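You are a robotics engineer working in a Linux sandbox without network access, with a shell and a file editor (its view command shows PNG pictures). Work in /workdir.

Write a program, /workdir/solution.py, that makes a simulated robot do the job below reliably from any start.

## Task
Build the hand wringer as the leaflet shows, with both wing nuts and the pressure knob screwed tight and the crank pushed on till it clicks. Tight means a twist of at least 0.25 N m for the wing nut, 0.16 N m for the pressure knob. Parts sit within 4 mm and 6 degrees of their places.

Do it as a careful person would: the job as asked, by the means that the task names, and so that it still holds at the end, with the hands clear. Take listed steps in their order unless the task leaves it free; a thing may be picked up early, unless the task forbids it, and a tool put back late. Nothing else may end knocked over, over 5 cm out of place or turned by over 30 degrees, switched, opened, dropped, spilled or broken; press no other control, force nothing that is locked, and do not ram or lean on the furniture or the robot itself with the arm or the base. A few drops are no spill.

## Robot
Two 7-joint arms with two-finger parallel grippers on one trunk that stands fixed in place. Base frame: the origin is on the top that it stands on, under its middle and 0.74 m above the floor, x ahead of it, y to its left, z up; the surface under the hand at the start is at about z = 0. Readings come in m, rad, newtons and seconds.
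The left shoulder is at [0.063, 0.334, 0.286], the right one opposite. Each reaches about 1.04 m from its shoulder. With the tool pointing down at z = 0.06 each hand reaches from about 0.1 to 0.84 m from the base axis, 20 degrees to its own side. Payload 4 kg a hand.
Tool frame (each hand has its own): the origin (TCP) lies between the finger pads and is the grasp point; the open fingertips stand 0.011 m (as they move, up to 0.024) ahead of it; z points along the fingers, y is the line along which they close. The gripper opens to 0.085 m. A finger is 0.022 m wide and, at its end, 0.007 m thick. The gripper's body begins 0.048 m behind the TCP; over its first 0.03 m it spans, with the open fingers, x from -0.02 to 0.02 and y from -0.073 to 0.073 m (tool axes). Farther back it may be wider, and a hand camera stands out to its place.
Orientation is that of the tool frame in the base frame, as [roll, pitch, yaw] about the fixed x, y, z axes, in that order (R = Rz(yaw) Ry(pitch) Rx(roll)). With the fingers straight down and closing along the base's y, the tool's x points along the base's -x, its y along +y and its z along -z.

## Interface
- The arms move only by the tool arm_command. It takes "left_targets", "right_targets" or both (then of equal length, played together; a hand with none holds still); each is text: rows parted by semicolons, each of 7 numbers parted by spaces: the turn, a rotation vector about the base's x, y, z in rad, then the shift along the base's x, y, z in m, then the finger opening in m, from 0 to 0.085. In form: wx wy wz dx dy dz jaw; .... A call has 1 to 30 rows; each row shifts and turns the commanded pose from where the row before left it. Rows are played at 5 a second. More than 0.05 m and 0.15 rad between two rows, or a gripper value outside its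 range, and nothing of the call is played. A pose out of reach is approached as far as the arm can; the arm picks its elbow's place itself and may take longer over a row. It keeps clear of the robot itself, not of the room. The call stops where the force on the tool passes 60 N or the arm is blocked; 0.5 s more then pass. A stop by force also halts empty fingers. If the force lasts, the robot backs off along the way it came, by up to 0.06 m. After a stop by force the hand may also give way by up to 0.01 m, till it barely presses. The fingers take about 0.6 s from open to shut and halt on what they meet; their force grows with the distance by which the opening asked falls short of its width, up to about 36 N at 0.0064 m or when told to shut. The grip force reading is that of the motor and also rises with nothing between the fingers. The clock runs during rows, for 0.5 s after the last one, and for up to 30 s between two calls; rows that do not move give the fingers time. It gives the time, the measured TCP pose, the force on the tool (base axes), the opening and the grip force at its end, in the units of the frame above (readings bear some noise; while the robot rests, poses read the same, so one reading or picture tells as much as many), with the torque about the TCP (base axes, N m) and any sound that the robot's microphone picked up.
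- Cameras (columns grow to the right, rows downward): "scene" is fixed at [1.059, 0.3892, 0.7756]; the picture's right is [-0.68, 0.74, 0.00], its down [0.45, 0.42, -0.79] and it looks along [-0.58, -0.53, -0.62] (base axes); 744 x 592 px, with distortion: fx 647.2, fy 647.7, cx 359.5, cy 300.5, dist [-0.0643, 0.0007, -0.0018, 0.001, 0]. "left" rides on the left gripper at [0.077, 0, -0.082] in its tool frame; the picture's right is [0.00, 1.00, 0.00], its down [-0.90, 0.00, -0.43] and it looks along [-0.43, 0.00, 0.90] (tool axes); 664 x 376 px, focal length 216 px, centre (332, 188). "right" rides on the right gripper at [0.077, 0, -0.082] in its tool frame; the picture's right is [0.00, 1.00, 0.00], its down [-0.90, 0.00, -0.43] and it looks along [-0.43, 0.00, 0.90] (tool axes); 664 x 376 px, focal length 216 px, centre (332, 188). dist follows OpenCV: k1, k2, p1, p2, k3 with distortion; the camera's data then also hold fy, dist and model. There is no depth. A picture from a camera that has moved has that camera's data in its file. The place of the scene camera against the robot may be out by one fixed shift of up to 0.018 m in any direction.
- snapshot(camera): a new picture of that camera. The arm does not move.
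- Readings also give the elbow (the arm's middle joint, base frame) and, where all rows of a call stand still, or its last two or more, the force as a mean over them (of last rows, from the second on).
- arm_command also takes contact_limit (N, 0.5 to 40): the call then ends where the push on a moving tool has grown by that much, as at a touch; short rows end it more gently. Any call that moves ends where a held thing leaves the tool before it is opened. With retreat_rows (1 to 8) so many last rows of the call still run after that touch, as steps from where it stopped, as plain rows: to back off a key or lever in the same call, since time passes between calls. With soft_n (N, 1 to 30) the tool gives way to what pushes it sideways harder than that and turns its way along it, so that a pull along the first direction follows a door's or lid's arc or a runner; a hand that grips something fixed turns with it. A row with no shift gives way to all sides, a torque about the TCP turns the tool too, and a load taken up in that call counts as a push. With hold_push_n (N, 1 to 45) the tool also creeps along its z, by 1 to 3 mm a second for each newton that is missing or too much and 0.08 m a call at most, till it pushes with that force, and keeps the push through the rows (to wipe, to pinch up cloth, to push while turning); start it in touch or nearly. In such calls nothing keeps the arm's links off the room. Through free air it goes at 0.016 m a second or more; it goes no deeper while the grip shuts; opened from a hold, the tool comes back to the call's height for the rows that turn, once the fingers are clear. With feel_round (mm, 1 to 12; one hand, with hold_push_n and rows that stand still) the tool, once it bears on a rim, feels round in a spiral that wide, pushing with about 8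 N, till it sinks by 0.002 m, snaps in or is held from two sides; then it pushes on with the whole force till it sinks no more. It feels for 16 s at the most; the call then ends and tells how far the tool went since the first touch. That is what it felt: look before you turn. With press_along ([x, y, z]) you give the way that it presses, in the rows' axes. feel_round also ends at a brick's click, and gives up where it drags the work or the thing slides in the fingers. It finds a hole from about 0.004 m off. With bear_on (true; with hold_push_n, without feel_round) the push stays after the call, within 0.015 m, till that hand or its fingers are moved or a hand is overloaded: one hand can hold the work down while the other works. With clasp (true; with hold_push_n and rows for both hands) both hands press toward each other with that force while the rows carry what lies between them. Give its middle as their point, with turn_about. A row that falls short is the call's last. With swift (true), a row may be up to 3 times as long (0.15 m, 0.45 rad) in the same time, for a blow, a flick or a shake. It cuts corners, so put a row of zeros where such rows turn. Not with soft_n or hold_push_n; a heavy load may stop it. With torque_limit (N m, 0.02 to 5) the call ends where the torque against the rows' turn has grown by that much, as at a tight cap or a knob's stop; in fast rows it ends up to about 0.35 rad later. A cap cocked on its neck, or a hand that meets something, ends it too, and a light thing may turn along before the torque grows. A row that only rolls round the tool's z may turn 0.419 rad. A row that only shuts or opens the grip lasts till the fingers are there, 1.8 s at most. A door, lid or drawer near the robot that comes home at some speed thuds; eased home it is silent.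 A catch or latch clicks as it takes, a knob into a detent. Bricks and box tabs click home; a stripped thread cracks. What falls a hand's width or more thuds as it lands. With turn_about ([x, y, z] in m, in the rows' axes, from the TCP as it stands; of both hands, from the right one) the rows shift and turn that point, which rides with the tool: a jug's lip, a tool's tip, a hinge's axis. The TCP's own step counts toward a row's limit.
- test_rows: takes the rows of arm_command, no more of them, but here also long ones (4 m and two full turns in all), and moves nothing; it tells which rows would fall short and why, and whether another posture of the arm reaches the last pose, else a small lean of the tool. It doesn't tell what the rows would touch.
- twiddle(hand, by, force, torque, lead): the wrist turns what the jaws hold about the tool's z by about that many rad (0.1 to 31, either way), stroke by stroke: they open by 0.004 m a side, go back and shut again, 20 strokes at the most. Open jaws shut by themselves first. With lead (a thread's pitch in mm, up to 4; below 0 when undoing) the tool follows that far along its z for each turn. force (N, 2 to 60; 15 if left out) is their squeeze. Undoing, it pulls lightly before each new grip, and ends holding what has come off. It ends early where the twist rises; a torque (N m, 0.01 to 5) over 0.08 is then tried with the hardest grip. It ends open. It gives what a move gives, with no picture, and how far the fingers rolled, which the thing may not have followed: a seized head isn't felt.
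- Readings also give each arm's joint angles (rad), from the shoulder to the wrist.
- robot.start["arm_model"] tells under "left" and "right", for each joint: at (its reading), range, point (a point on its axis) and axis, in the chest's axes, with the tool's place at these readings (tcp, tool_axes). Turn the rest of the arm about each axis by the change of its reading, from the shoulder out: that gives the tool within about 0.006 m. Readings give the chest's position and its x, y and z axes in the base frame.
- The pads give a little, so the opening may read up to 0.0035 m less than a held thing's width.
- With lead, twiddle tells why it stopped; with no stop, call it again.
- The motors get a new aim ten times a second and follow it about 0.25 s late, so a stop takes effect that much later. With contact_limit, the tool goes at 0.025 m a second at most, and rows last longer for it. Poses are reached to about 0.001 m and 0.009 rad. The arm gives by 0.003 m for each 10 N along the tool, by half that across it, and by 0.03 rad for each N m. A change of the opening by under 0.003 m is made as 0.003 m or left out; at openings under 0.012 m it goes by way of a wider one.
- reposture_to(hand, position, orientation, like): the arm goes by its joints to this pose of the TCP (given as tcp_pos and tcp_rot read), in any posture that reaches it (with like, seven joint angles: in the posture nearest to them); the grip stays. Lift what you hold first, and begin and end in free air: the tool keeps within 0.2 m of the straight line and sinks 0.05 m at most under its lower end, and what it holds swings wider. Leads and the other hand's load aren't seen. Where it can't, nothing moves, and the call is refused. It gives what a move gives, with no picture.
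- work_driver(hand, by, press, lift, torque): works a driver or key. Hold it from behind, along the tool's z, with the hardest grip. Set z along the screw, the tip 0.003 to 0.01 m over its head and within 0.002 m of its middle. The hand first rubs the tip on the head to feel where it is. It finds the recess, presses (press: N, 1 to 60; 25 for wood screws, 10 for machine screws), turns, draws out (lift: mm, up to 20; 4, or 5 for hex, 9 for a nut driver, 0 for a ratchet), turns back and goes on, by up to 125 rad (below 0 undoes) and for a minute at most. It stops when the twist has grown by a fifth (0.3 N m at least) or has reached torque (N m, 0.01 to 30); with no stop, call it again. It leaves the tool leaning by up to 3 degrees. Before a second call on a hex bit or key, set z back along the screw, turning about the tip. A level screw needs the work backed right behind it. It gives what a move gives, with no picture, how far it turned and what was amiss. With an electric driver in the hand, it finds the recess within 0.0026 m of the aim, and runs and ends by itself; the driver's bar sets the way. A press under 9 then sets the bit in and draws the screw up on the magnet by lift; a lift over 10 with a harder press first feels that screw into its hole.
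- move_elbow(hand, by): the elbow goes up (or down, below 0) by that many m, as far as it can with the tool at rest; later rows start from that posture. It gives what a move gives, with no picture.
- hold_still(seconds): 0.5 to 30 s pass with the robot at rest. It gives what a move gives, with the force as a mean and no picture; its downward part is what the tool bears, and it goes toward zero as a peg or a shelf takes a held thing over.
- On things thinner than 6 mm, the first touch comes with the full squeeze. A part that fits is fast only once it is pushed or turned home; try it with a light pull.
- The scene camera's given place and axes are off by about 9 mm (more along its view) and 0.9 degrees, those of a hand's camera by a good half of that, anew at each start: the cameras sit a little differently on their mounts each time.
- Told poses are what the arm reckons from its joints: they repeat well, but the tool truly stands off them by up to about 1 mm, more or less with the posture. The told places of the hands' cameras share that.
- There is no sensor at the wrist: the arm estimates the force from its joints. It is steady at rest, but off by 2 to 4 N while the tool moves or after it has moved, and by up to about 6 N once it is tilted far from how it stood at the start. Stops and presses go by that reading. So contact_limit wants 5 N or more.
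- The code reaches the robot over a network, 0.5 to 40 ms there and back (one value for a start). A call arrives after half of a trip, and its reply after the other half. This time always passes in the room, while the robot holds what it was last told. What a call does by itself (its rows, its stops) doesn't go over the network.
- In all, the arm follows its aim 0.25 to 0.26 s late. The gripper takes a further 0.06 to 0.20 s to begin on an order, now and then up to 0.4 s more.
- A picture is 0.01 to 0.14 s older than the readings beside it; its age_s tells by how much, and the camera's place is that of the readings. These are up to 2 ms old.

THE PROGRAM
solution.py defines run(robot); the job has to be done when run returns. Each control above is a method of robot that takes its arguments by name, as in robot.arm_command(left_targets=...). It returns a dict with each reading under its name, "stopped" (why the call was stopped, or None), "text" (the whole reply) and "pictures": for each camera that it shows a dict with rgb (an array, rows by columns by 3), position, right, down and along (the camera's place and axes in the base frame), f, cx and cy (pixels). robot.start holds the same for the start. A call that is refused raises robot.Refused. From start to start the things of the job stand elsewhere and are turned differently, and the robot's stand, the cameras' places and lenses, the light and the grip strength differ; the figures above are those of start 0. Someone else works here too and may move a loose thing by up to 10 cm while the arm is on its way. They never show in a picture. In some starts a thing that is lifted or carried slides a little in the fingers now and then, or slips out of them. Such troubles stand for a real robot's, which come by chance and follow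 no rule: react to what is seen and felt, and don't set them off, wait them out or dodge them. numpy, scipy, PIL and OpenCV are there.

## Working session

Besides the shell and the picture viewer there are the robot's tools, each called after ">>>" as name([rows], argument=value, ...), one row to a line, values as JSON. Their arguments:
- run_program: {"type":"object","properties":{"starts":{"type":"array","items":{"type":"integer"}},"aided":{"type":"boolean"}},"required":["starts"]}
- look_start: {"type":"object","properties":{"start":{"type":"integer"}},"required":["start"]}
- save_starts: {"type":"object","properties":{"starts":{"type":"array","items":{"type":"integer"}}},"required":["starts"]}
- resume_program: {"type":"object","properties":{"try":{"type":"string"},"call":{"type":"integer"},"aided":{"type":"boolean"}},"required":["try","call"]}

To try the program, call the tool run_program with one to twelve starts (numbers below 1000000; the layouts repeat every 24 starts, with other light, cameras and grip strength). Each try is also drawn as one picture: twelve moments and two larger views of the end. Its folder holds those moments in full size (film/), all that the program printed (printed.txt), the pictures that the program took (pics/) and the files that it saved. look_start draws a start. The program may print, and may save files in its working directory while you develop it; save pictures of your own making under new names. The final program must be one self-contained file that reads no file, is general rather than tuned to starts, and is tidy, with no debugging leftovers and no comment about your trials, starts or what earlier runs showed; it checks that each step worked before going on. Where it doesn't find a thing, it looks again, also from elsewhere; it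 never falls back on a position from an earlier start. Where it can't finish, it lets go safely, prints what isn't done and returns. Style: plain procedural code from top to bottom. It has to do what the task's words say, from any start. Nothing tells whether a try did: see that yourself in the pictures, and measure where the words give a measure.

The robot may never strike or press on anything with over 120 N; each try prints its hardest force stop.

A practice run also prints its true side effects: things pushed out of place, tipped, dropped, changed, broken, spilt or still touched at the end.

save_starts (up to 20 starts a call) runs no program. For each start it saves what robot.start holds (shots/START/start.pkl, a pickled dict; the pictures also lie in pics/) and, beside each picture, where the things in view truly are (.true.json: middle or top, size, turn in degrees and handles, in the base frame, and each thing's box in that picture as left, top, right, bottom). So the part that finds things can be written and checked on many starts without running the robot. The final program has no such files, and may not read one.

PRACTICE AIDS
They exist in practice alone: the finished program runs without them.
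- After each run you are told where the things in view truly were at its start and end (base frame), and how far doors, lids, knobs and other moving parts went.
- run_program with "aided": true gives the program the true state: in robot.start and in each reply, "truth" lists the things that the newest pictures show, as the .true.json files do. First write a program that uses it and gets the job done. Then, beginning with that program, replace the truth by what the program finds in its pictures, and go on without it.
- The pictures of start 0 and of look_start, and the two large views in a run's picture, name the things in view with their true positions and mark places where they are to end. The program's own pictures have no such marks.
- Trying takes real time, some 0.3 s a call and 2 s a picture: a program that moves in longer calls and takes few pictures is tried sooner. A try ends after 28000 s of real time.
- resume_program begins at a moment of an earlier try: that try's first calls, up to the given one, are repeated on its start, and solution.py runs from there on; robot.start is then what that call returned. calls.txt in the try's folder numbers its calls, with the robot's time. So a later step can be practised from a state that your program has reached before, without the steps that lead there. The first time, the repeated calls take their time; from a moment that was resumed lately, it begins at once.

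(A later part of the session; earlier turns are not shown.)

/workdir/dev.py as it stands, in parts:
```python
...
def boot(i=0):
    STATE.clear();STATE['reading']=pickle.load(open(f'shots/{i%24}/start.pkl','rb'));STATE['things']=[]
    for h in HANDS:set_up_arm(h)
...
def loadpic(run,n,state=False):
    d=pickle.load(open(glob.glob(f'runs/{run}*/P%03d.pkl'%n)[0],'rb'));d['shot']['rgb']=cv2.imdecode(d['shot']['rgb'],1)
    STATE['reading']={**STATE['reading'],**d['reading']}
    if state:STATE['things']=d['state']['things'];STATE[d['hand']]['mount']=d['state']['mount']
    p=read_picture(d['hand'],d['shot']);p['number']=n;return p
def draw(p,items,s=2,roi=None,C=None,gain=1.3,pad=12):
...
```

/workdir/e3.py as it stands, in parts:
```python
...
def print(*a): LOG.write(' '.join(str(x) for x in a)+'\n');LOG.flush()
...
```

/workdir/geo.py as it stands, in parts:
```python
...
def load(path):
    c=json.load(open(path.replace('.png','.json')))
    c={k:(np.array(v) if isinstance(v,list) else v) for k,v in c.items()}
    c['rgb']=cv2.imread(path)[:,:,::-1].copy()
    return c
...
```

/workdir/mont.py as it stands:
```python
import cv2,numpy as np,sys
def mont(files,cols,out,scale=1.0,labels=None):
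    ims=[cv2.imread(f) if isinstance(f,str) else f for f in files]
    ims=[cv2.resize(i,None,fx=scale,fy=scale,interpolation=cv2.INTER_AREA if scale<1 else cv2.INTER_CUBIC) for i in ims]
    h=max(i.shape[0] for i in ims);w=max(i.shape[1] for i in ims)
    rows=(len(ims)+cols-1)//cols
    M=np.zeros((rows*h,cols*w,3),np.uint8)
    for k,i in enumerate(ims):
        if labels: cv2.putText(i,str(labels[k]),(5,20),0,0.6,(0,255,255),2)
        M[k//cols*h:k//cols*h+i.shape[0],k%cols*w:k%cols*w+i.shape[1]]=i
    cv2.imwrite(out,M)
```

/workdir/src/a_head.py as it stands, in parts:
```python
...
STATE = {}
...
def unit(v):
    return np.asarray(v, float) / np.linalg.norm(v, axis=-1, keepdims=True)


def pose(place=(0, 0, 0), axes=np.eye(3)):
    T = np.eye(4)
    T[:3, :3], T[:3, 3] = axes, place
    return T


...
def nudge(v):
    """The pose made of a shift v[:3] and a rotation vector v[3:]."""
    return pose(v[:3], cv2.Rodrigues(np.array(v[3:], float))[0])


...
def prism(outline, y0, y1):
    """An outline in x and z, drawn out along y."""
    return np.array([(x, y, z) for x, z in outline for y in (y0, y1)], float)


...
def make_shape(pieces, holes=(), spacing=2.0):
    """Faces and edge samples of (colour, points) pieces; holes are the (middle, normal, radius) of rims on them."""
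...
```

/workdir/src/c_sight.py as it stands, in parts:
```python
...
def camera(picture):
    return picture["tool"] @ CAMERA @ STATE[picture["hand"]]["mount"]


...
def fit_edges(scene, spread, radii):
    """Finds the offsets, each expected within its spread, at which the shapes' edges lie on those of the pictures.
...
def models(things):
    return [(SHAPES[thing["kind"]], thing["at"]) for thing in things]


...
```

View /workdir/v/a.png

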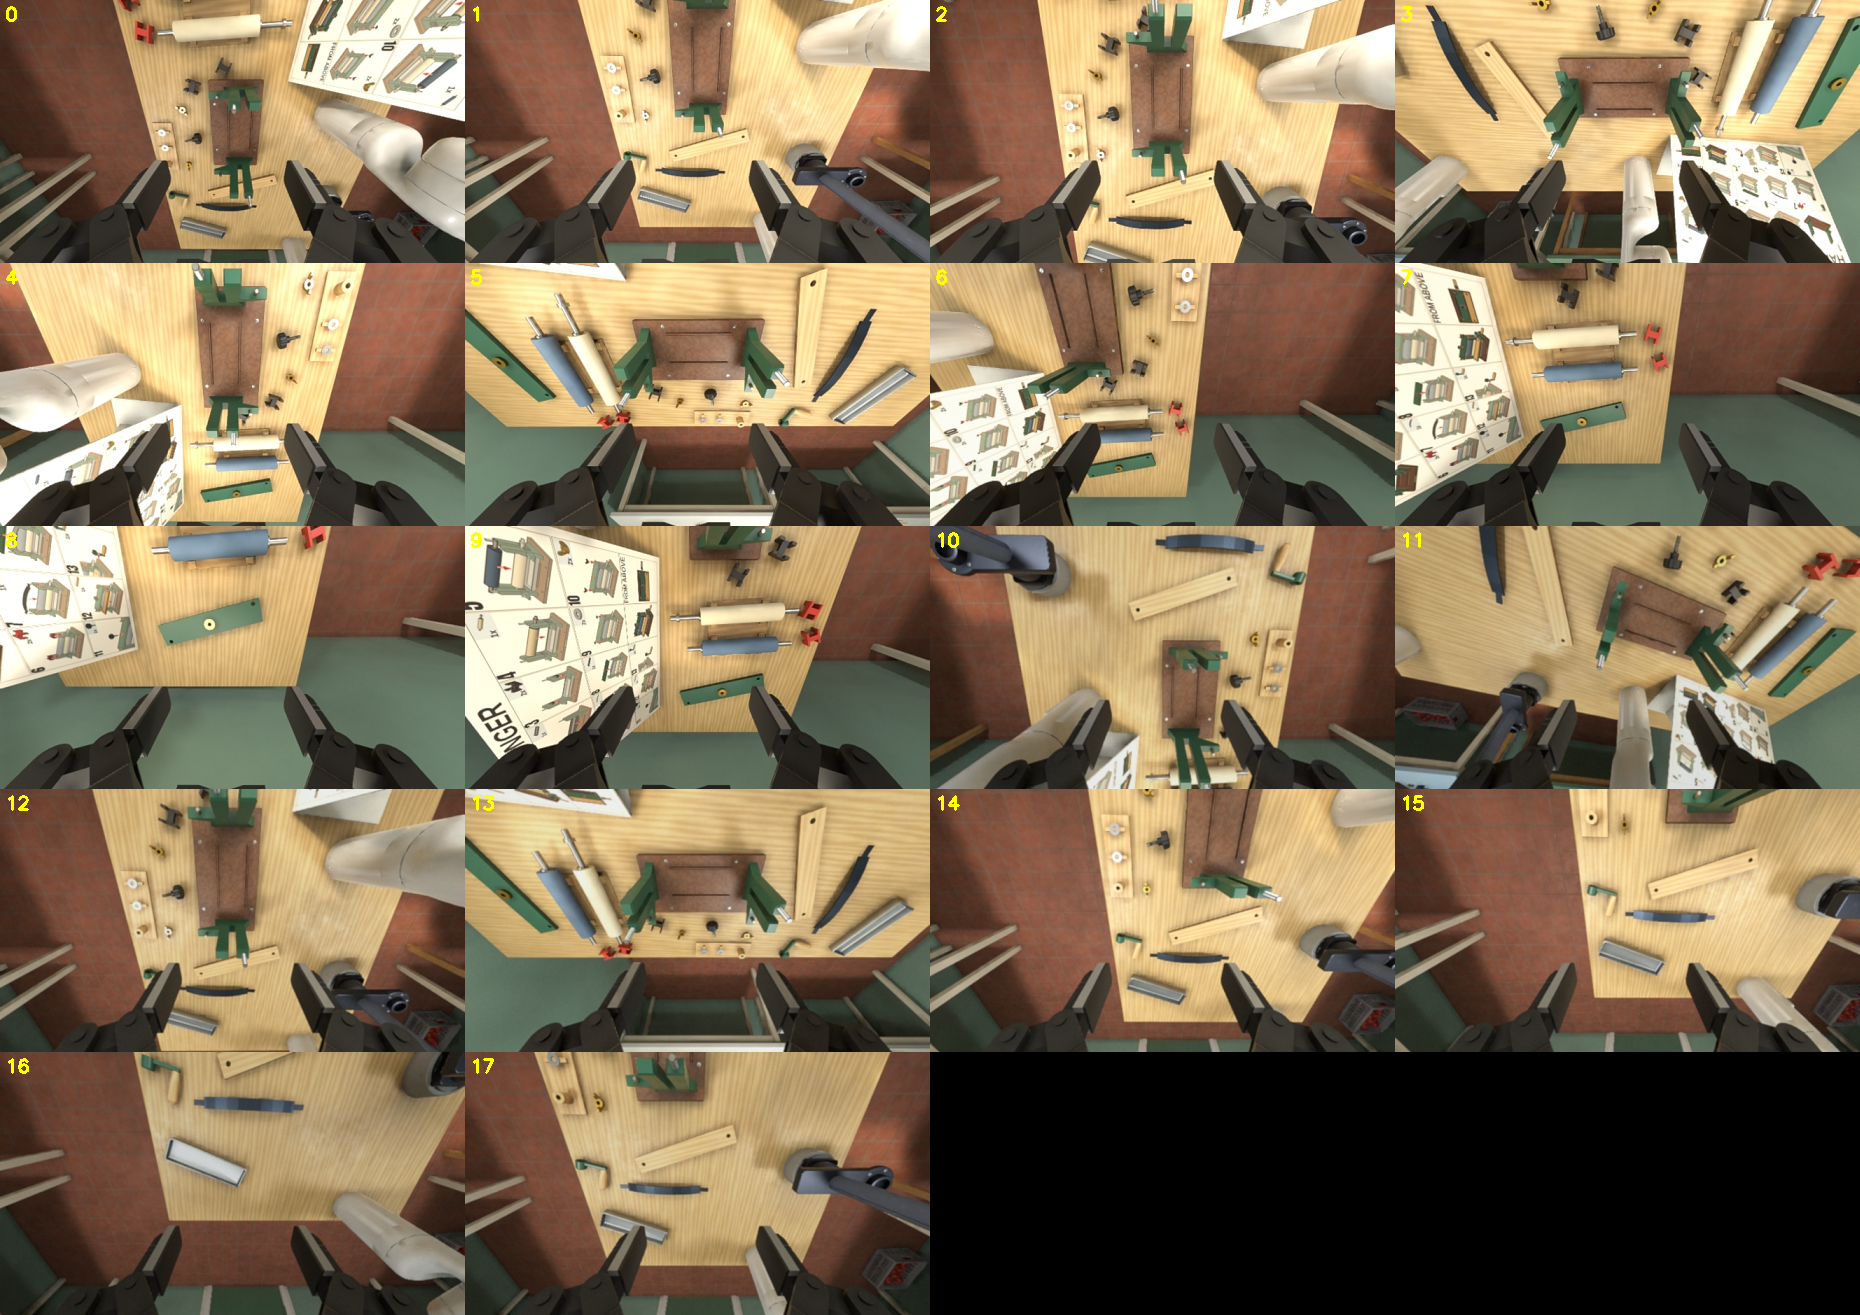

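>>> run_program(starts=[29,30,39,41,44,45])

```text
start 29: the program ran to its end; ended at 101 s after 43 calls; force stops 0; side effects: none; picture: runs/007_start29/film.png
truly, at the start (base frame, m): drip pan middle [0.488, 0.142, 0.011], turned -152.0 degrees; lower bearing middle [0.498, -0.385, 0.013], turned 59.0 degrees; upper bearing middle [0.467, -0.476, 0.013], turned -179.0 degrees; lower bearing middle [0.314, -0.481, 0.013], turned 69.0 degrees; upper bearing middle [0.449, -0.276, 0.013], turned -91.0 degrees; lower roller middle [0.404, -0.554, 0.026], turned 90.0 degrees; upper roller middle [0.421, -0.634, 0.026], turned 90.0 degrees; leaf spring middle [0.311, 0.165, 0.01], turned -72.0 degrees; top bar middle [0.368, -0.807, 0.01], turned 1.0 degrees; wringer washer middle [0.554, -0.26, 0.017], turned 103.0 degrees; wringer washer middle [0.542, -0.208, 0.017], turned 103.0 degrees; feed board middle [0.262, -0.057, 0.006], turned -175.0 degrees; wing nut middle [0.411, -0.484, 0.011], turned -144.0 degrees; wing nut middle [0.441, -0.107, 0.011], turned 161.0 degrees; pressure knob middle [0.594, -0.219, 0.017], turned 115.0 degrees; wringer crank middle [0.5, -0.014, 0.012], turned 74.0 degrees
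truly, at the end (base frame, m): drip pan middle [0.488, 0.142, 0.011], turned -152.0 degrees; lower bearing middle [0.498, -0.385, 0.013], turned 59.0 degrees; upper bearing middle [0.467, -0.476, 0.013], turned -179.0 degrees; lower bearing middle [0.314, -0.481, 0.013], turned 69.0 degrees; upper bearing middle [0.449, -0.276, 0.013], turned -91.0 degrees; lower roller middle [0.404, -0.554, 0.026], turned 90.0 degrees; upper roller middle [0.421, -0.634, 0.026], turned 90.0 degrees; leaf spring middle [0.311, 0.165, 0.01], turned -72.0 degrees; top bar middle [0.368, -0.807, 0.01], turned 1.0 degrees; wringer washer middle [0.554, -0.26, 0.017], turned 103.0 degrees; wringer washer middle [0.542, -0.208, 0.017], turned 103.0 degrees; feed board middle [0.262, -0.057, 0.006], turned -175.0 degrees; wing nut middle [0.411, -0.484, 0.011], turned -144.0 degrees; wing nut middle [0.441, -0.107, 0.011], turned 161.0 degrees; pressure knob middle [0.594, -0.219, 0.017], turned 115.0 degrees; wringer crank middle [0.5, -0.014, 0.012], turned 74.0 degrees
done 100.7 3.793458771

start 30: the program ran to its end; ended at 100 s after 44 calls; force stops 0; side effects: none; picture: runs/007_start30/film.png
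truly, at the start (base frame, m): drip pan middle [0.395, 0.107, 0.011], turned -148.0 degrees; lower bearing middle [0.563, -0.331, 0.013], turned 7.0 degrees; upper bearing middle [0.559, -0.454, 0.013], turned -175.0 degrees; lower bearing middle [0.343, -0.478, 0.013], turned -173.0 degrees; upper bearing middle [0.422, -0.471, 0.013], turned -26.0 degrees; lower roller middle [0.431, -0.558, 0.026], turned 85.0 degrees; upper roller middle [0.441, -0.639, 0.026], turned 85.0 degrees; leaf spring middle [0.229, -0.1, 0.01], turned -177.0 degrees; top bar middle [0.346, -0.821, 0.01], turned -30.0 degrees; wringer washer middle [0.5, -0.287, 0.017], turned 90.0 degrees; wringer washer middle [0.5, -0.233, 0.017], turned 90.0 degrees; feed board middle [0.35, -0.019, 0.006], turned -176.0 degrees; wing nut middle [0.48, -0.39, 0.011], turned -122.0 degrees; wing nut middle [0.556, 0.088, 0.011], turned 4.0 degrees; pressure knob middle [0.298, -0.063, 0.012], turned -95.0 degrees; wringer crank middle [0.559, -0.014, 0.012], turned 162.0 degrees
truly, at the end (base frame, m): drip pan middle [0.395, 0.107, 0.011], turned -148.0 degrees; lower bearing middle [0.563, -0.331, 0.013], turned 7.0 degrees; upper bearing middle [0.559, -0.454, 0.013], turned -175.0 degrees; lower bearing middle [0.343, -0.478, 0.013], turned -173.0 degrees; upper bearing middle [0.422, -0.471, 0.013], turned -26.0 degrees; lower roller middle [0.431, -0.558, 0.026], turned 85.0 degrees; upper roller middle [0.441, -0.639, 0.026], turned 85.0 degrees; leaf spring middle [0.229, -0.1, 0.01], turned -177.0 degrees; top bar middle [0.346, -0.821, 0.01], turned -30.0 degrees; wringer washer middle [0.5, -0.287, 0.017], turned 90.0 degrees; wringer washer middle [0.5, -0.233, 0.017], turned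 90.0 degrees; feed board middle [0.35, -0.019, 0.006], turned -176.0 degrees; wing nut middle [0.48, -0.39, 0.011], turned -122.0 degrees; wing nut middle [0.556, 0.088, 0.011], turned 4.0 degrees; pressure knob middle [0.298, -0.063, 0.012], turned -95.0 degrees; wringer crank middle [0.559, -0.014, 0.012], turned 162.0 degrees
done 99.9 3.820468677

start 39: the program ran to its end; ended at 102 s after 44 calls; force stops 0; side effects: none; picture: runs/007_start39/film.png
truly, at the start (base frame, m): drip pan middle [0.439, 0.212, 0.011], turned -99.0 degrees; lower bearing middle [0.545, -0.574, 0.013], turned -58.0 degrees; upper bearing middle [0.552, -0.434, 0.013], turned -73.0 degrees; lower bearing middle [0.199, -0.4, 0.013], turned -79.0 degrees; upper bearing middle [0.462, -0.388, 0.013], turned 159.0 degrees; lower roller middle [0.334, -0.541, 0.026], turned 80.0 degrees; upper roller middle [0.337, -0.623, 0.026], turned 80.0 degrees; leaf spring middle [0.353, 0.04, 0.01], turned 180.0 degrees; top bar middle [0.417, -0.775, 0.01], turned 26.0 degrees; wringer washer middle [0.558, -0.294, 0.017], turned 92.0 degrees; wringer washer middle [0.557, -0.24, 0.017], turned 92.0 degrees; feed board middle [0.402, -0.035, 0.006], turned -177.0 degrees; wing nut middle [0.391, -0.447, 0.011], turned -131.0 degrees; wing nut middle [0.231, -0.081, 0.011], turned -42.0 degrees; pressure knob middle [0.42, -0.04, 0.028], turned 156.0 degrees; wringer crank middle [0.422, -0.159, 0.034], turned 101.0 degrees
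truly, at the end (base frame, m): drip pan middle [0.439, 0.212, 0.011], turned -99.0 degrees; lower bearing middle [0.545, -0.574, 0.013], turned -58.0 degrees; upper bearing middle [0.552, -0.434, 0.013], turned -73.0 degrees; lower bearing middle [0.199, -0.4, 0.013], turned -79.0 degrees; upper bearing middle [0.462, -0.388, 0.013], turned 159.0 degrees; lower roller middle [0.334, -0.541, 0.026], turned 80.0 degrees; upper roller middle [0.337, -0.623, 0.026], turned 80.0 degrees; leaf spring middle [0.353, 0.04, 0.01], turned 180.0 degrees; top bar middle [0.417, -0.775, 0.01], turned 26.0 degrees; wringer washer middle [0.558, -0.294, 0.017], turned 92.0 degrees; wringer washer middle [0.557, -0.24, 0.017], turned 92.0 degrees; feed board middle [0.402, -0.035, 0.006], turned -177.0 degrees; wing nut middle [0.391, -0.447, 0.011], turned -131.0 degrees; wing nut middle [0.231, -0.081, 0.011], turned -42.0 degrees; pressure knob middle [0.42, -0.04, 0.028], turned 156.0 degrees; wringer crank middle [0.422, -0.159, 0.034], turned 101.0 degrees
done 101.6 3.996939917

start 41: the program ran to its end; ended at 128 s after 48 calls; force stops 0; side effects: none; picture: runs/007_start41/film.png
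truly, at the start (base frame, m): drip pan middle [0.166, 0.283, 0.011], turned -137.0 degrees; lower bearing middle [0.491, -0.243, 0.013], turned 46.0 degrees; upper bearing middle [0.568, -0.11, 0.013], turned 7.0 degrees; lower bearing middle [0.605, -0.056, 0.013], turned -174.0 degrees; upper bearing middle [0.56, -0.013, 0.013], turned 104.0 degrees; lower roller middle [0.582, -0.259, 0.026], turned 135.0 degrees; upper roller middle [0.651, -0.303, 0.026], turned 135.0 degrees; leaf spring middle [0.206, 0.2, 0.01], turned -134.0 degrees; top bar middle [0.787, -0.366, 0.01], turned -163.0 degrees; wringer washer middle [0.501, 0.04, 0.017], turned 138.0 degrees; wringer washer middle [0.461, 0.076, 0.017], turned 138.0 degrees; feed board middle [0.214, 0.017, 0.006], turned 43.0 degrees; wing nut middle [0.408, -0.007, 0.011], turned -176.0 degrees; wing nut middle [0.27, 0.175, 0.011], turned 19.0 degrees; pressure knob middle [0.24, 0.14, 0.017], turned 76.0 degrees; wringer crank middle [0.349, 0.221, 0.012], turned -97.0 degrees
truly, at the end (base frame, m): drip pan middle [0.166, 0.283, 0.011], turned -137.0 degrees; lower bearing middle [0.491, -0.243, 0.013], turned 46.0 degrees; upper bearing middle [0.568, -0.11, 0.013], turned 7.0 degrees; lower bearing middle [0.605, -0.056, 0.013], turned -174.0 degrees; upper bearing middle [0.56, -0.013, 0.013], turned 104.0 degrees; lower roller middle [0.582, -0.259, 0.026], turned 135.0 degrees; upper roller middle [0.651, -0.303, 0.026], turned 135.0 degrees; leaf spring middle [0.206, 0.2, 0.01], turned -134.0 degrees; top bar middle [0.787, -0.366, 0.01], turned -163.0 degrees; wringer washer middle [0.501, 0.04, 0.017], turned 138.0 degrees; wringer washer middle [0.461, 0.076, 0.017], turned 138.0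 degrees; feed board middle [0.214, 0.017, 0.006], turned 43.0 degrees; wing nut middle [0.408, -0.007, 0.011], turned -176.0 degrees; wing nut middle [0.27, 0.175, 0.011], turned 19.0 degrees; pressure knob middle [0.24, 0.14, 0.017], turned 76.0 degrees; wringer crank middle [0.349, 0.221, 0.012], turned -97.0 degrees
done 128.0 3.932487304

start 44: the program ran to its end; ended at 96 s after 43 calls; force stops 0; side effects: none; picture: runs/007_start44/film.png
truly, at the start (base frame, m): drip pan middle [0.406, 0.192, 0.011], turned -19.0 degrees; lower bearing middle [0.634, -0.33, 0.013], turned 98.0 degrees; upper bearing middle [0.56, -0.523, 0.013], turned -163.0 degrees; lower bearing middle [0.497, -0.304, 0.013], turned -114.0 degrees; upper bearing middle [0.508, -0.237, 0.013], turned -106.0 degrees; lower roller middle [0.367, -0.431, 0.026], turned 88.0 degrees; upper roller middle [0.381, -0.511, 0.026], turned 88.0 degrees; leaf spring middle [0.238, 0.098, 0.01], turned -88.0 degrees; top bar middle [0.367, -0.745, 0.01], turned 121.0 degrees; wringer washer middle [0.586, -0.228, 0.017], turned 85.0 degrees; wringer washer middle [0.59, -0.174, 0.017], turned 85.0 degrees; feed board middle [0.414, 0.044, 0.006], turned -156.0 degrees; wing nut middle [0.508, -0.143, 0.011], turned -163.0 degrees; wing nut middle [0.45, -0.066, 0.011], turned 80.0 degrees; pressure knob middle [0.601, -0.036, 0.025], turned 138.0 degrees; wringer crank middle [0.572, -0.341, 0.012], turned -93.0 degrees
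truly, at the end (base frame, m): drip pan middle [0.406, 0.192, 0.011], turned -19.0 degrees; lower bearing middle [0.634, -0.33, 0.013], turned 98.0 degrees; upper bearing middle [0.56, -0.523, 0.013], turned -163.0 degrees; lower bearing middle [0.497, -0.304, 0.013], turned -114.0 degrees; upper bearing middle [0.508, -0.237, 0.013], turned -106.0 degrees; lower roller middle [0.367, -0.431, 0.026], turned 88.0 degrees; upper roller middle [0.381, -0.511, 0.026], turned 88.0 degrees; leaf spring middle [0.238, 0.098, 0.01], turned -88.0 degrees; top bar middle [0.367, -0.745, 0.01], turned 121.0 degrees; wringer washer middle [0.586, -0.228, 0.017], turned 85.0 degrees; wringer washer middle [0.59, -0.174, 0.017], turned 85.0 degrees; feed board middle [0.414, 0.044, 0.006], turned -156.0 degrees; wing nut middle [0.508, -0.143, 0.011], turned -163.0 degrees; wing nut middle [0.45, -0.066, 0.011], turned 80.0 degrees; pressure knob middle [0.601, -0.036, 0.025], turned 138.0 degrees; wringer crank middle [0.572, -0.341, 0.012], turned -93.0 degrees
done 95.8 3.866283972

start 45: the program ran to its end; ended at 124 s after 48 calls; force stops 0; side effects: none; picture: runs/007_start45/film.png
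truly, at the start (base frame, m): drip pan middle [0.171, 0.233, 0.011], turned -108.0 degrees; lower bearing middle [0.43, -0.364, 0.013], turned 142.0 degrees; upper bearing middle [0.467, -0.108, 0.013], turned -131.0 degrees; lower bearing middle [0.321, 0.027, 0.013], turned 138.0 degrees; upper bearing middle [0.558, -0.191, 0.013], turned 75.0 degrees; lower roller middle [0.598, -0.296, 0.026], turned 137.0 degrees; upper roller middle [0.668, -0.338, 0.026], turned 137.0 degrees; leaf spring middle [0.163, 0.085, 0.01], turned -135.0 degrees; top bar middle [0.698, -0.447, 0.01], turned -143.0 degrees; wringer washer middle [0.464, 0.01, 0.017], turned 128.0 degrees; wringer washer middle [0.431, 0.053, 0.017], turned 128.0 degrees; feed board middle [0.198, 0.028, 0.006], turned -135.0 degrees; wing nut middle [0.246, -0.043, 0.011], turned -145.0 degrees; wing nut middle [0.543, -0.123, 0.011], turned 6.0 degrees; pressure knob middle [0.291, -0.023, 0.017], turned 146.0 degrees; wringer crank middle [0.308, 0.171, 0.012], turned -85.0 degrees
truly, at the end (base frame, m): drip pan middle [0.171, 0.233, 0.011], turned -108.0 degrees; lower bearing middle [0.43, -0.364, 0.013], turned 142.0 degrees; upper bearing middle [0.467, -0.108, 0.013], turned -131.0 degrees; lower bearing middle [0.321, 0.027, 0.013], turned 138.0 degrees; upper bearing middle [0.558, -0.191, 0.013], turned 75.0 degrees; lower roller middle [0.598, -0.296, 0.026], turned 137.0 degrees; upper roller middle [0.668, -0.338, 0.026], turned 137.0 degrees; leaf spring middle [0.163, 0.085, 0.01], turned -135.0 degrees; top bar middle [0.698, -0.447, 0.01], turned -143.0 degrees; wringer washer middle [0.464, 0.01, 0.017], turned 128.0 degrees; wringer washer middle [0.431, 0.053, 0.017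], turned 128.0 degrees; feed board middle [0.198, 0.028, 0.006], turned -135.0 degrees; wing nut middle [0.246, -0.043, 0.011], turned -145.0 degrees; wing nut middle [0.543, -0.123, 0.011], turned 6.0 degrees; pressure knob middle [0.291, -0.023, 0.017], turned 146.0 degrees; wringer crank middle [0.308, 0.171, 0.012], turned -85.0 degrees
done 123.6 3.935071437
```

```bash
cd /workdir; for d in runs/007*; do echo $d; grep -E '^(frame|calibrated|refused)' $d/log.txt | cut -c1-170; done; cat > t4.py <<'EOF'
exec(open('dev.py').read())
boot(0)
ims=[]
for run,ks in(('006_start24',(0,7,9)),('007_start41',(0,7,9)),('007_start44',(0,7,9))):
    for k in ks:
        im=np.ascontiguousarray(loadpic(run,k)['rgb'][:,:,::-1].astype(np.uint8));ims.append(im)
mont(ims,3,'v/a.png',1.0)
EOF
python3 t4.py
```

```text
runs/007_start29
frame 1.229946494102478 [ 0.325 -0.292  0.   ] 0.0
calibrated right [-0.382  0.484 -2.879] [-0.005 -0.001  0.003] [ 1.468  2.24  -0.697] [-0.001 -0.001  0.003] 0.81442300959124
calibrated left [-1.1    0.369  4.44 ] [-0.006  0.001 -0.001] [-0.581  0.579  1.061] [ 0.     0.001 -0.003] 0.8390348424747763
runs/007_start30
frame 1.1488289833068848 [ 0.319 -0.292  0.   ] 0.0
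calibrated right [-0.346  5.994 -2.483] [ 0.007 -0.011 -0.006] [ 5.726  1.905 -0.602] [0.002 0.001 0.002] 0.7967684684605231
calibrated left [ 1.398  1.982 -8.645] [ 0.005  0.008 -0.008] [ 1.405 -1.062  1.197] [-0.001 -0.002  0.001] 0.8035792721690825
runs/007_start39
frame 1.1644203662872314 [ 0.327 -0.292  0.   ] 0.0
calibrated right [ 0.883 -0.034 -1.785] [-0.002  0.005  0.011] [-0.377  1.274 -0.69 ] [ 0.    -0.002 -0.004] 0.814794607387168
calibrated left [-3.456 -3.864  1.698] [-0.004 -0.004 -0.005] [ 1.308 -0.255  1.72 ] [-0.001  0.001  0.009] 0.7763257206419873
runs/007_start41
frame 1.1073722839355469 [ 0.362 -0.121  0.   ] 45.0
calibrated right [-3.896  4.76   5.147] [ 0.    -0.002 -0.005] [5.298 2.011 0.157] [ 0.001 -0.001  0.005] 0.7991487249896053
calibrated left [ 0.052  2.63  -0.04 ] [-0.002  0.003  0.003] [ 0.721 -0.478  0.152] [-0.001  0.    -0.004] 0.8280257834687643
runs/007_start44
frame 1.2465791702270508 [ 0.376 -0.241  0.   ] 0.0
calibrated right [ 1.519 -2.995  4.515] [-0.005 -0.002 -0.008] [-0.754  1.119 -0.539] [ 0.    -0.     0.006] 0.7692036958543537
calibrated left [2.254 4.314 4.635] [-0.002 -0.008 -0.003] [-0.307  0.675  0.81 ] [-0.001 -0.    -0.006] 0.8327559216996507
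runs/007_start45
frame 0.8887941837310791 [ 0.364 -0.189  0.   ] 45.0
calibrated right [-4.693 -0.796 16.542] [ 0.002 -0.001  0.013] [ 1.528  0.006 -0.197] [-0.001 -0.001 -0.004] 0.8173438134945306
calibrated left [ 0.395 -5.584  6.474] [0.003 0.002 0.003] [-1.182 -0.044 -0.13 ] [ 0.001 -0.     0.003] 0.655788059478481
```

View /workdir/v/a.png

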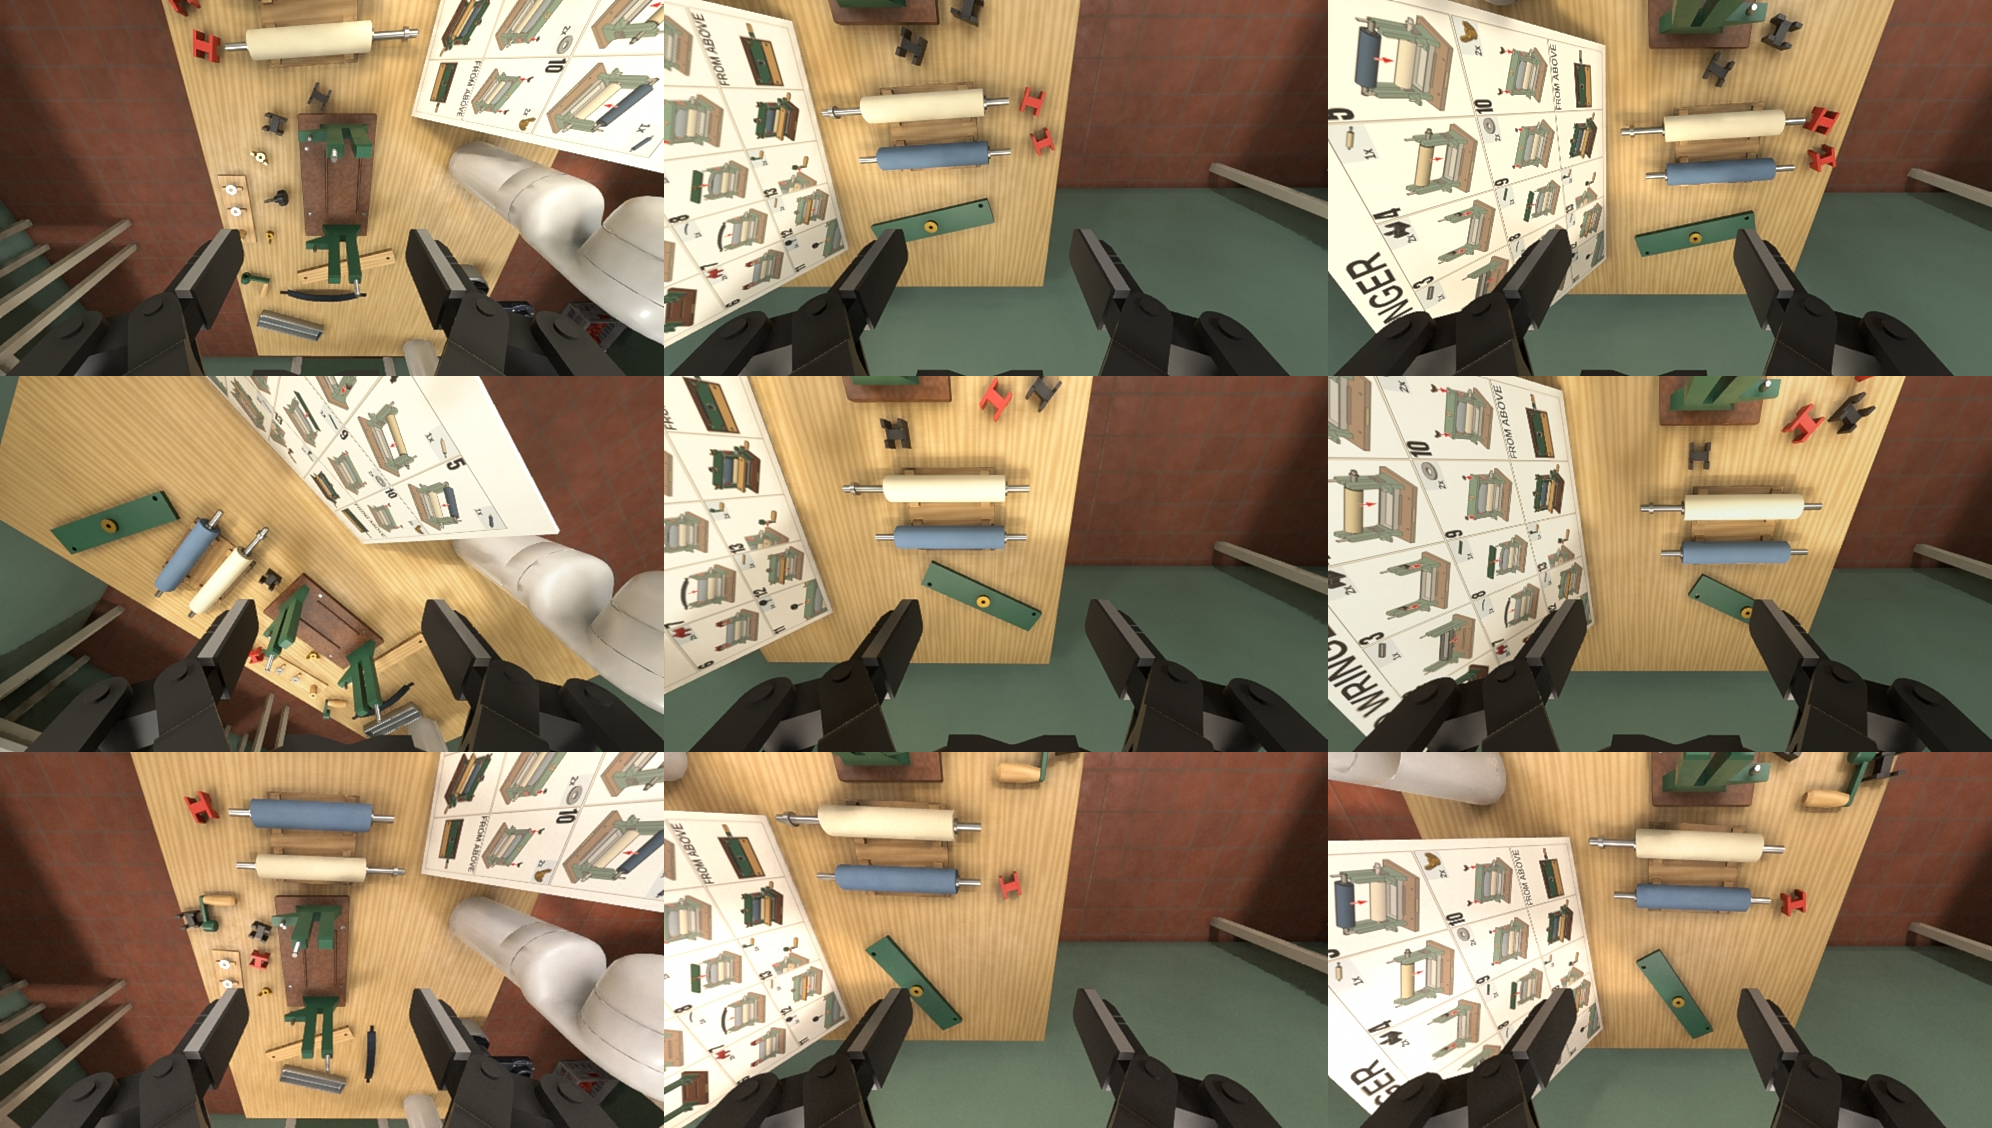

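```bash
cd /workdir && cat >> dev.py <<'EOF'
def load_survey(run):
    boot(0);P=[loadpic(run,k) for k in range(18)]
    for h,k in(('right',9),('left',17)):
        d=pickle.load(open(glob.glob(f'runs/{run}*/P%03d.pkl'%k)[0],'rb'));STATE[h]['mount']=d['state']['mount']
    STATE['things']=d['state']['things'][:1];return P
def ray(p,u,v):
    C=camera(p);return C[:3,3],C[:3,:3]@np.linalg.solve(p['lens'],[u,v,1])
def onz(p,u,v,z=0):
    o,d=ray(p,u,v);return o+d*(z-o[2])/d[2]
EOF
cat > t4.py <<'EOF'
exec(open('dev.py').read())
P=load_survey('007_start41')
a,a2,b=onz(P[0],364,167),onz(P[7],126,19),onz(P[7],168,238);print(a,a2,b,np.linalg.norm(a-b))
e=unit(a2-b);o,d=ray(P[0],558,155);t=(a-o)@e/(d@e);top=o+t*d;print(top,top-a,np.linalg.norm(top-a))
T=pose((a2+b)/2,np.array([np.cross(e,Z),e,Z]).T)
def sh(w,back,h): return make_shape([('cream',prism([(0,0),(-back,h),(-back-2,h-1),(-2,0)],-w,w))],spacing=8)
from scipy.optimize import least_squares
g=np.array([205.,np.linalg.norm((top-a)[:2])*1000,top[2]*1000])
s0=sh(*g)
def sc(x): return np.diag([1+x[0],1+x[1],1+x[2],1])
views=[p for p in P if p['number'] in(0,1,2,3,4,6,7,8,9)]
base=s0['at'].copy()
for it in range(3):
    off,share,_=fit_edges(lambda x:[(p,s0,T@nudge([x[3],x[4],0,0,0,x[5]]),camera(p),p['hands']+models(STATE['things'])) for p in views],[1,1,1,.01,.01,.03],(8,5,3,2))
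    T=T@nudge([off[3],off[4],0,0,0,off[5]]);print(off,share)
mont([draw(p,[(s0,T)],1) for p in views],3,'v/a.png');print(g)
EOF
python3 t4.py
```

```text
[ 0.29  -0.321  0.   ] [ 0.352 -0.314  0.   ] [ 0.585 -0.641  0.   ] 0.43541313190390785
[ 0.153 -0.419  0.236] [-0.137 -0.098  0.236] 0.2895090990785978
[ 0.     0.     0.    -0.003 -0.001 -0.001] 0.25849955417485626
[ 0.     0.     0.    -0.003 -0.001  0.003] 0.27847005111772266
[ 0.     0.     0.    -0.002 -0.    -0.005] 0.2900093040844467
[205.    168.336 235.539]
```

View /workdir/v/a.png

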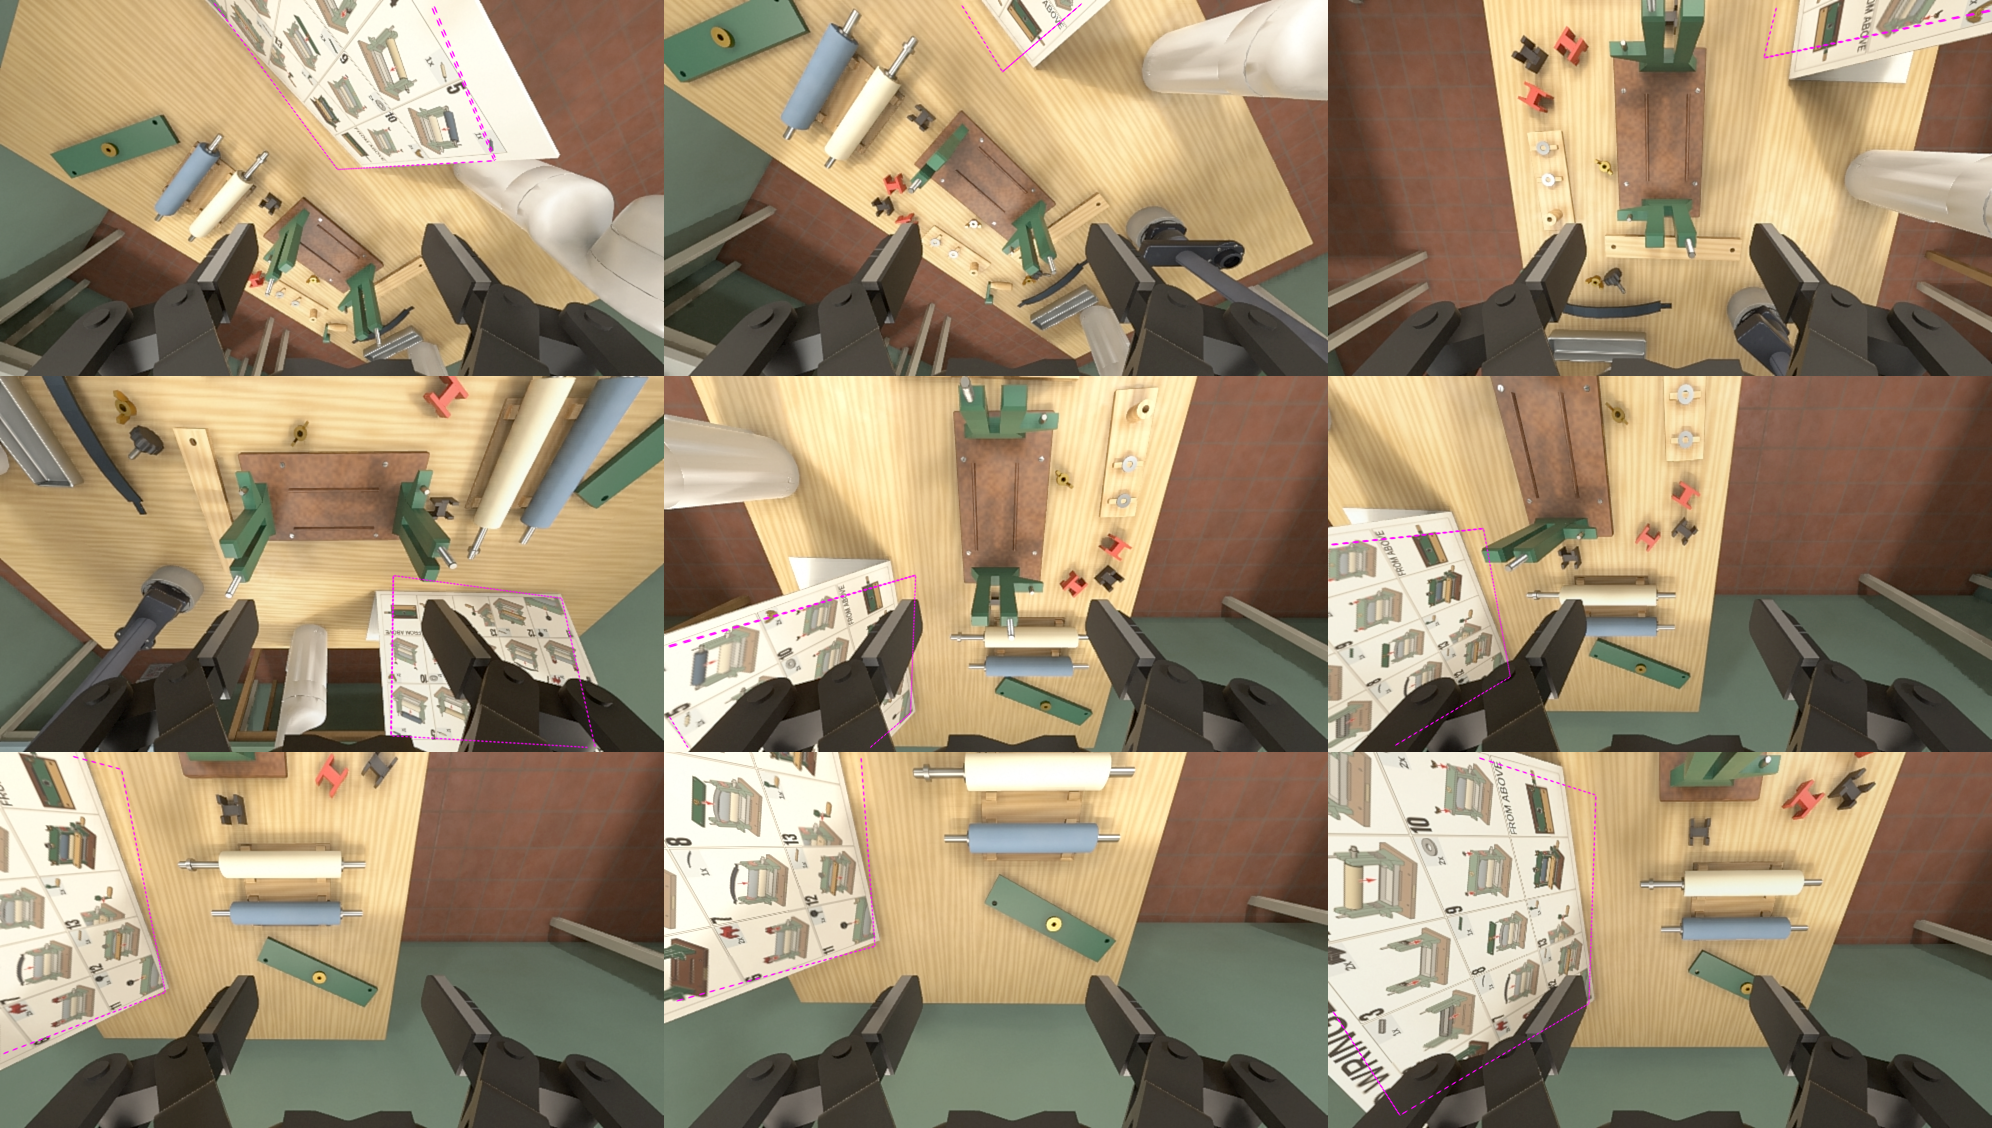

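```bash
cd /workdir && sed -i 's/e=unit(a2-b)/a2=a;e=unit(a2-b)/; s/g=np.array(\[205.,/g=np.array([217.5,/' t4.py && sed -i "s/mont(\[draw(p,\[(s0,T)\],1) for p in views\],3,'v\/a.png')/mont([draw(p,[(s0,T)],1) for p in views[::2]+views[3:4]],3,'v\/a.png',0.8)/" t4.py && python3 t4.py
```

```text
[ 0.29  -0.321  0.   ] [ 0.352 -0.314  0.   ] [ 0.585 -0.641  0.   ] 0.43541313190390785
[ 0.176 -0.426  0.258] [-0.113 -0.104  0.258] 0.3003752528079421
[ 0.     0.     0.     0.001 -0.005  0.009] 0.56803429632976
[ 0.  0.  0.  0. -0.  0.] 0.5708441105934782
[0. 0. 0. 0. 0. 0.] 0.5721925190117827
[217.5   154.019 257.882]
```

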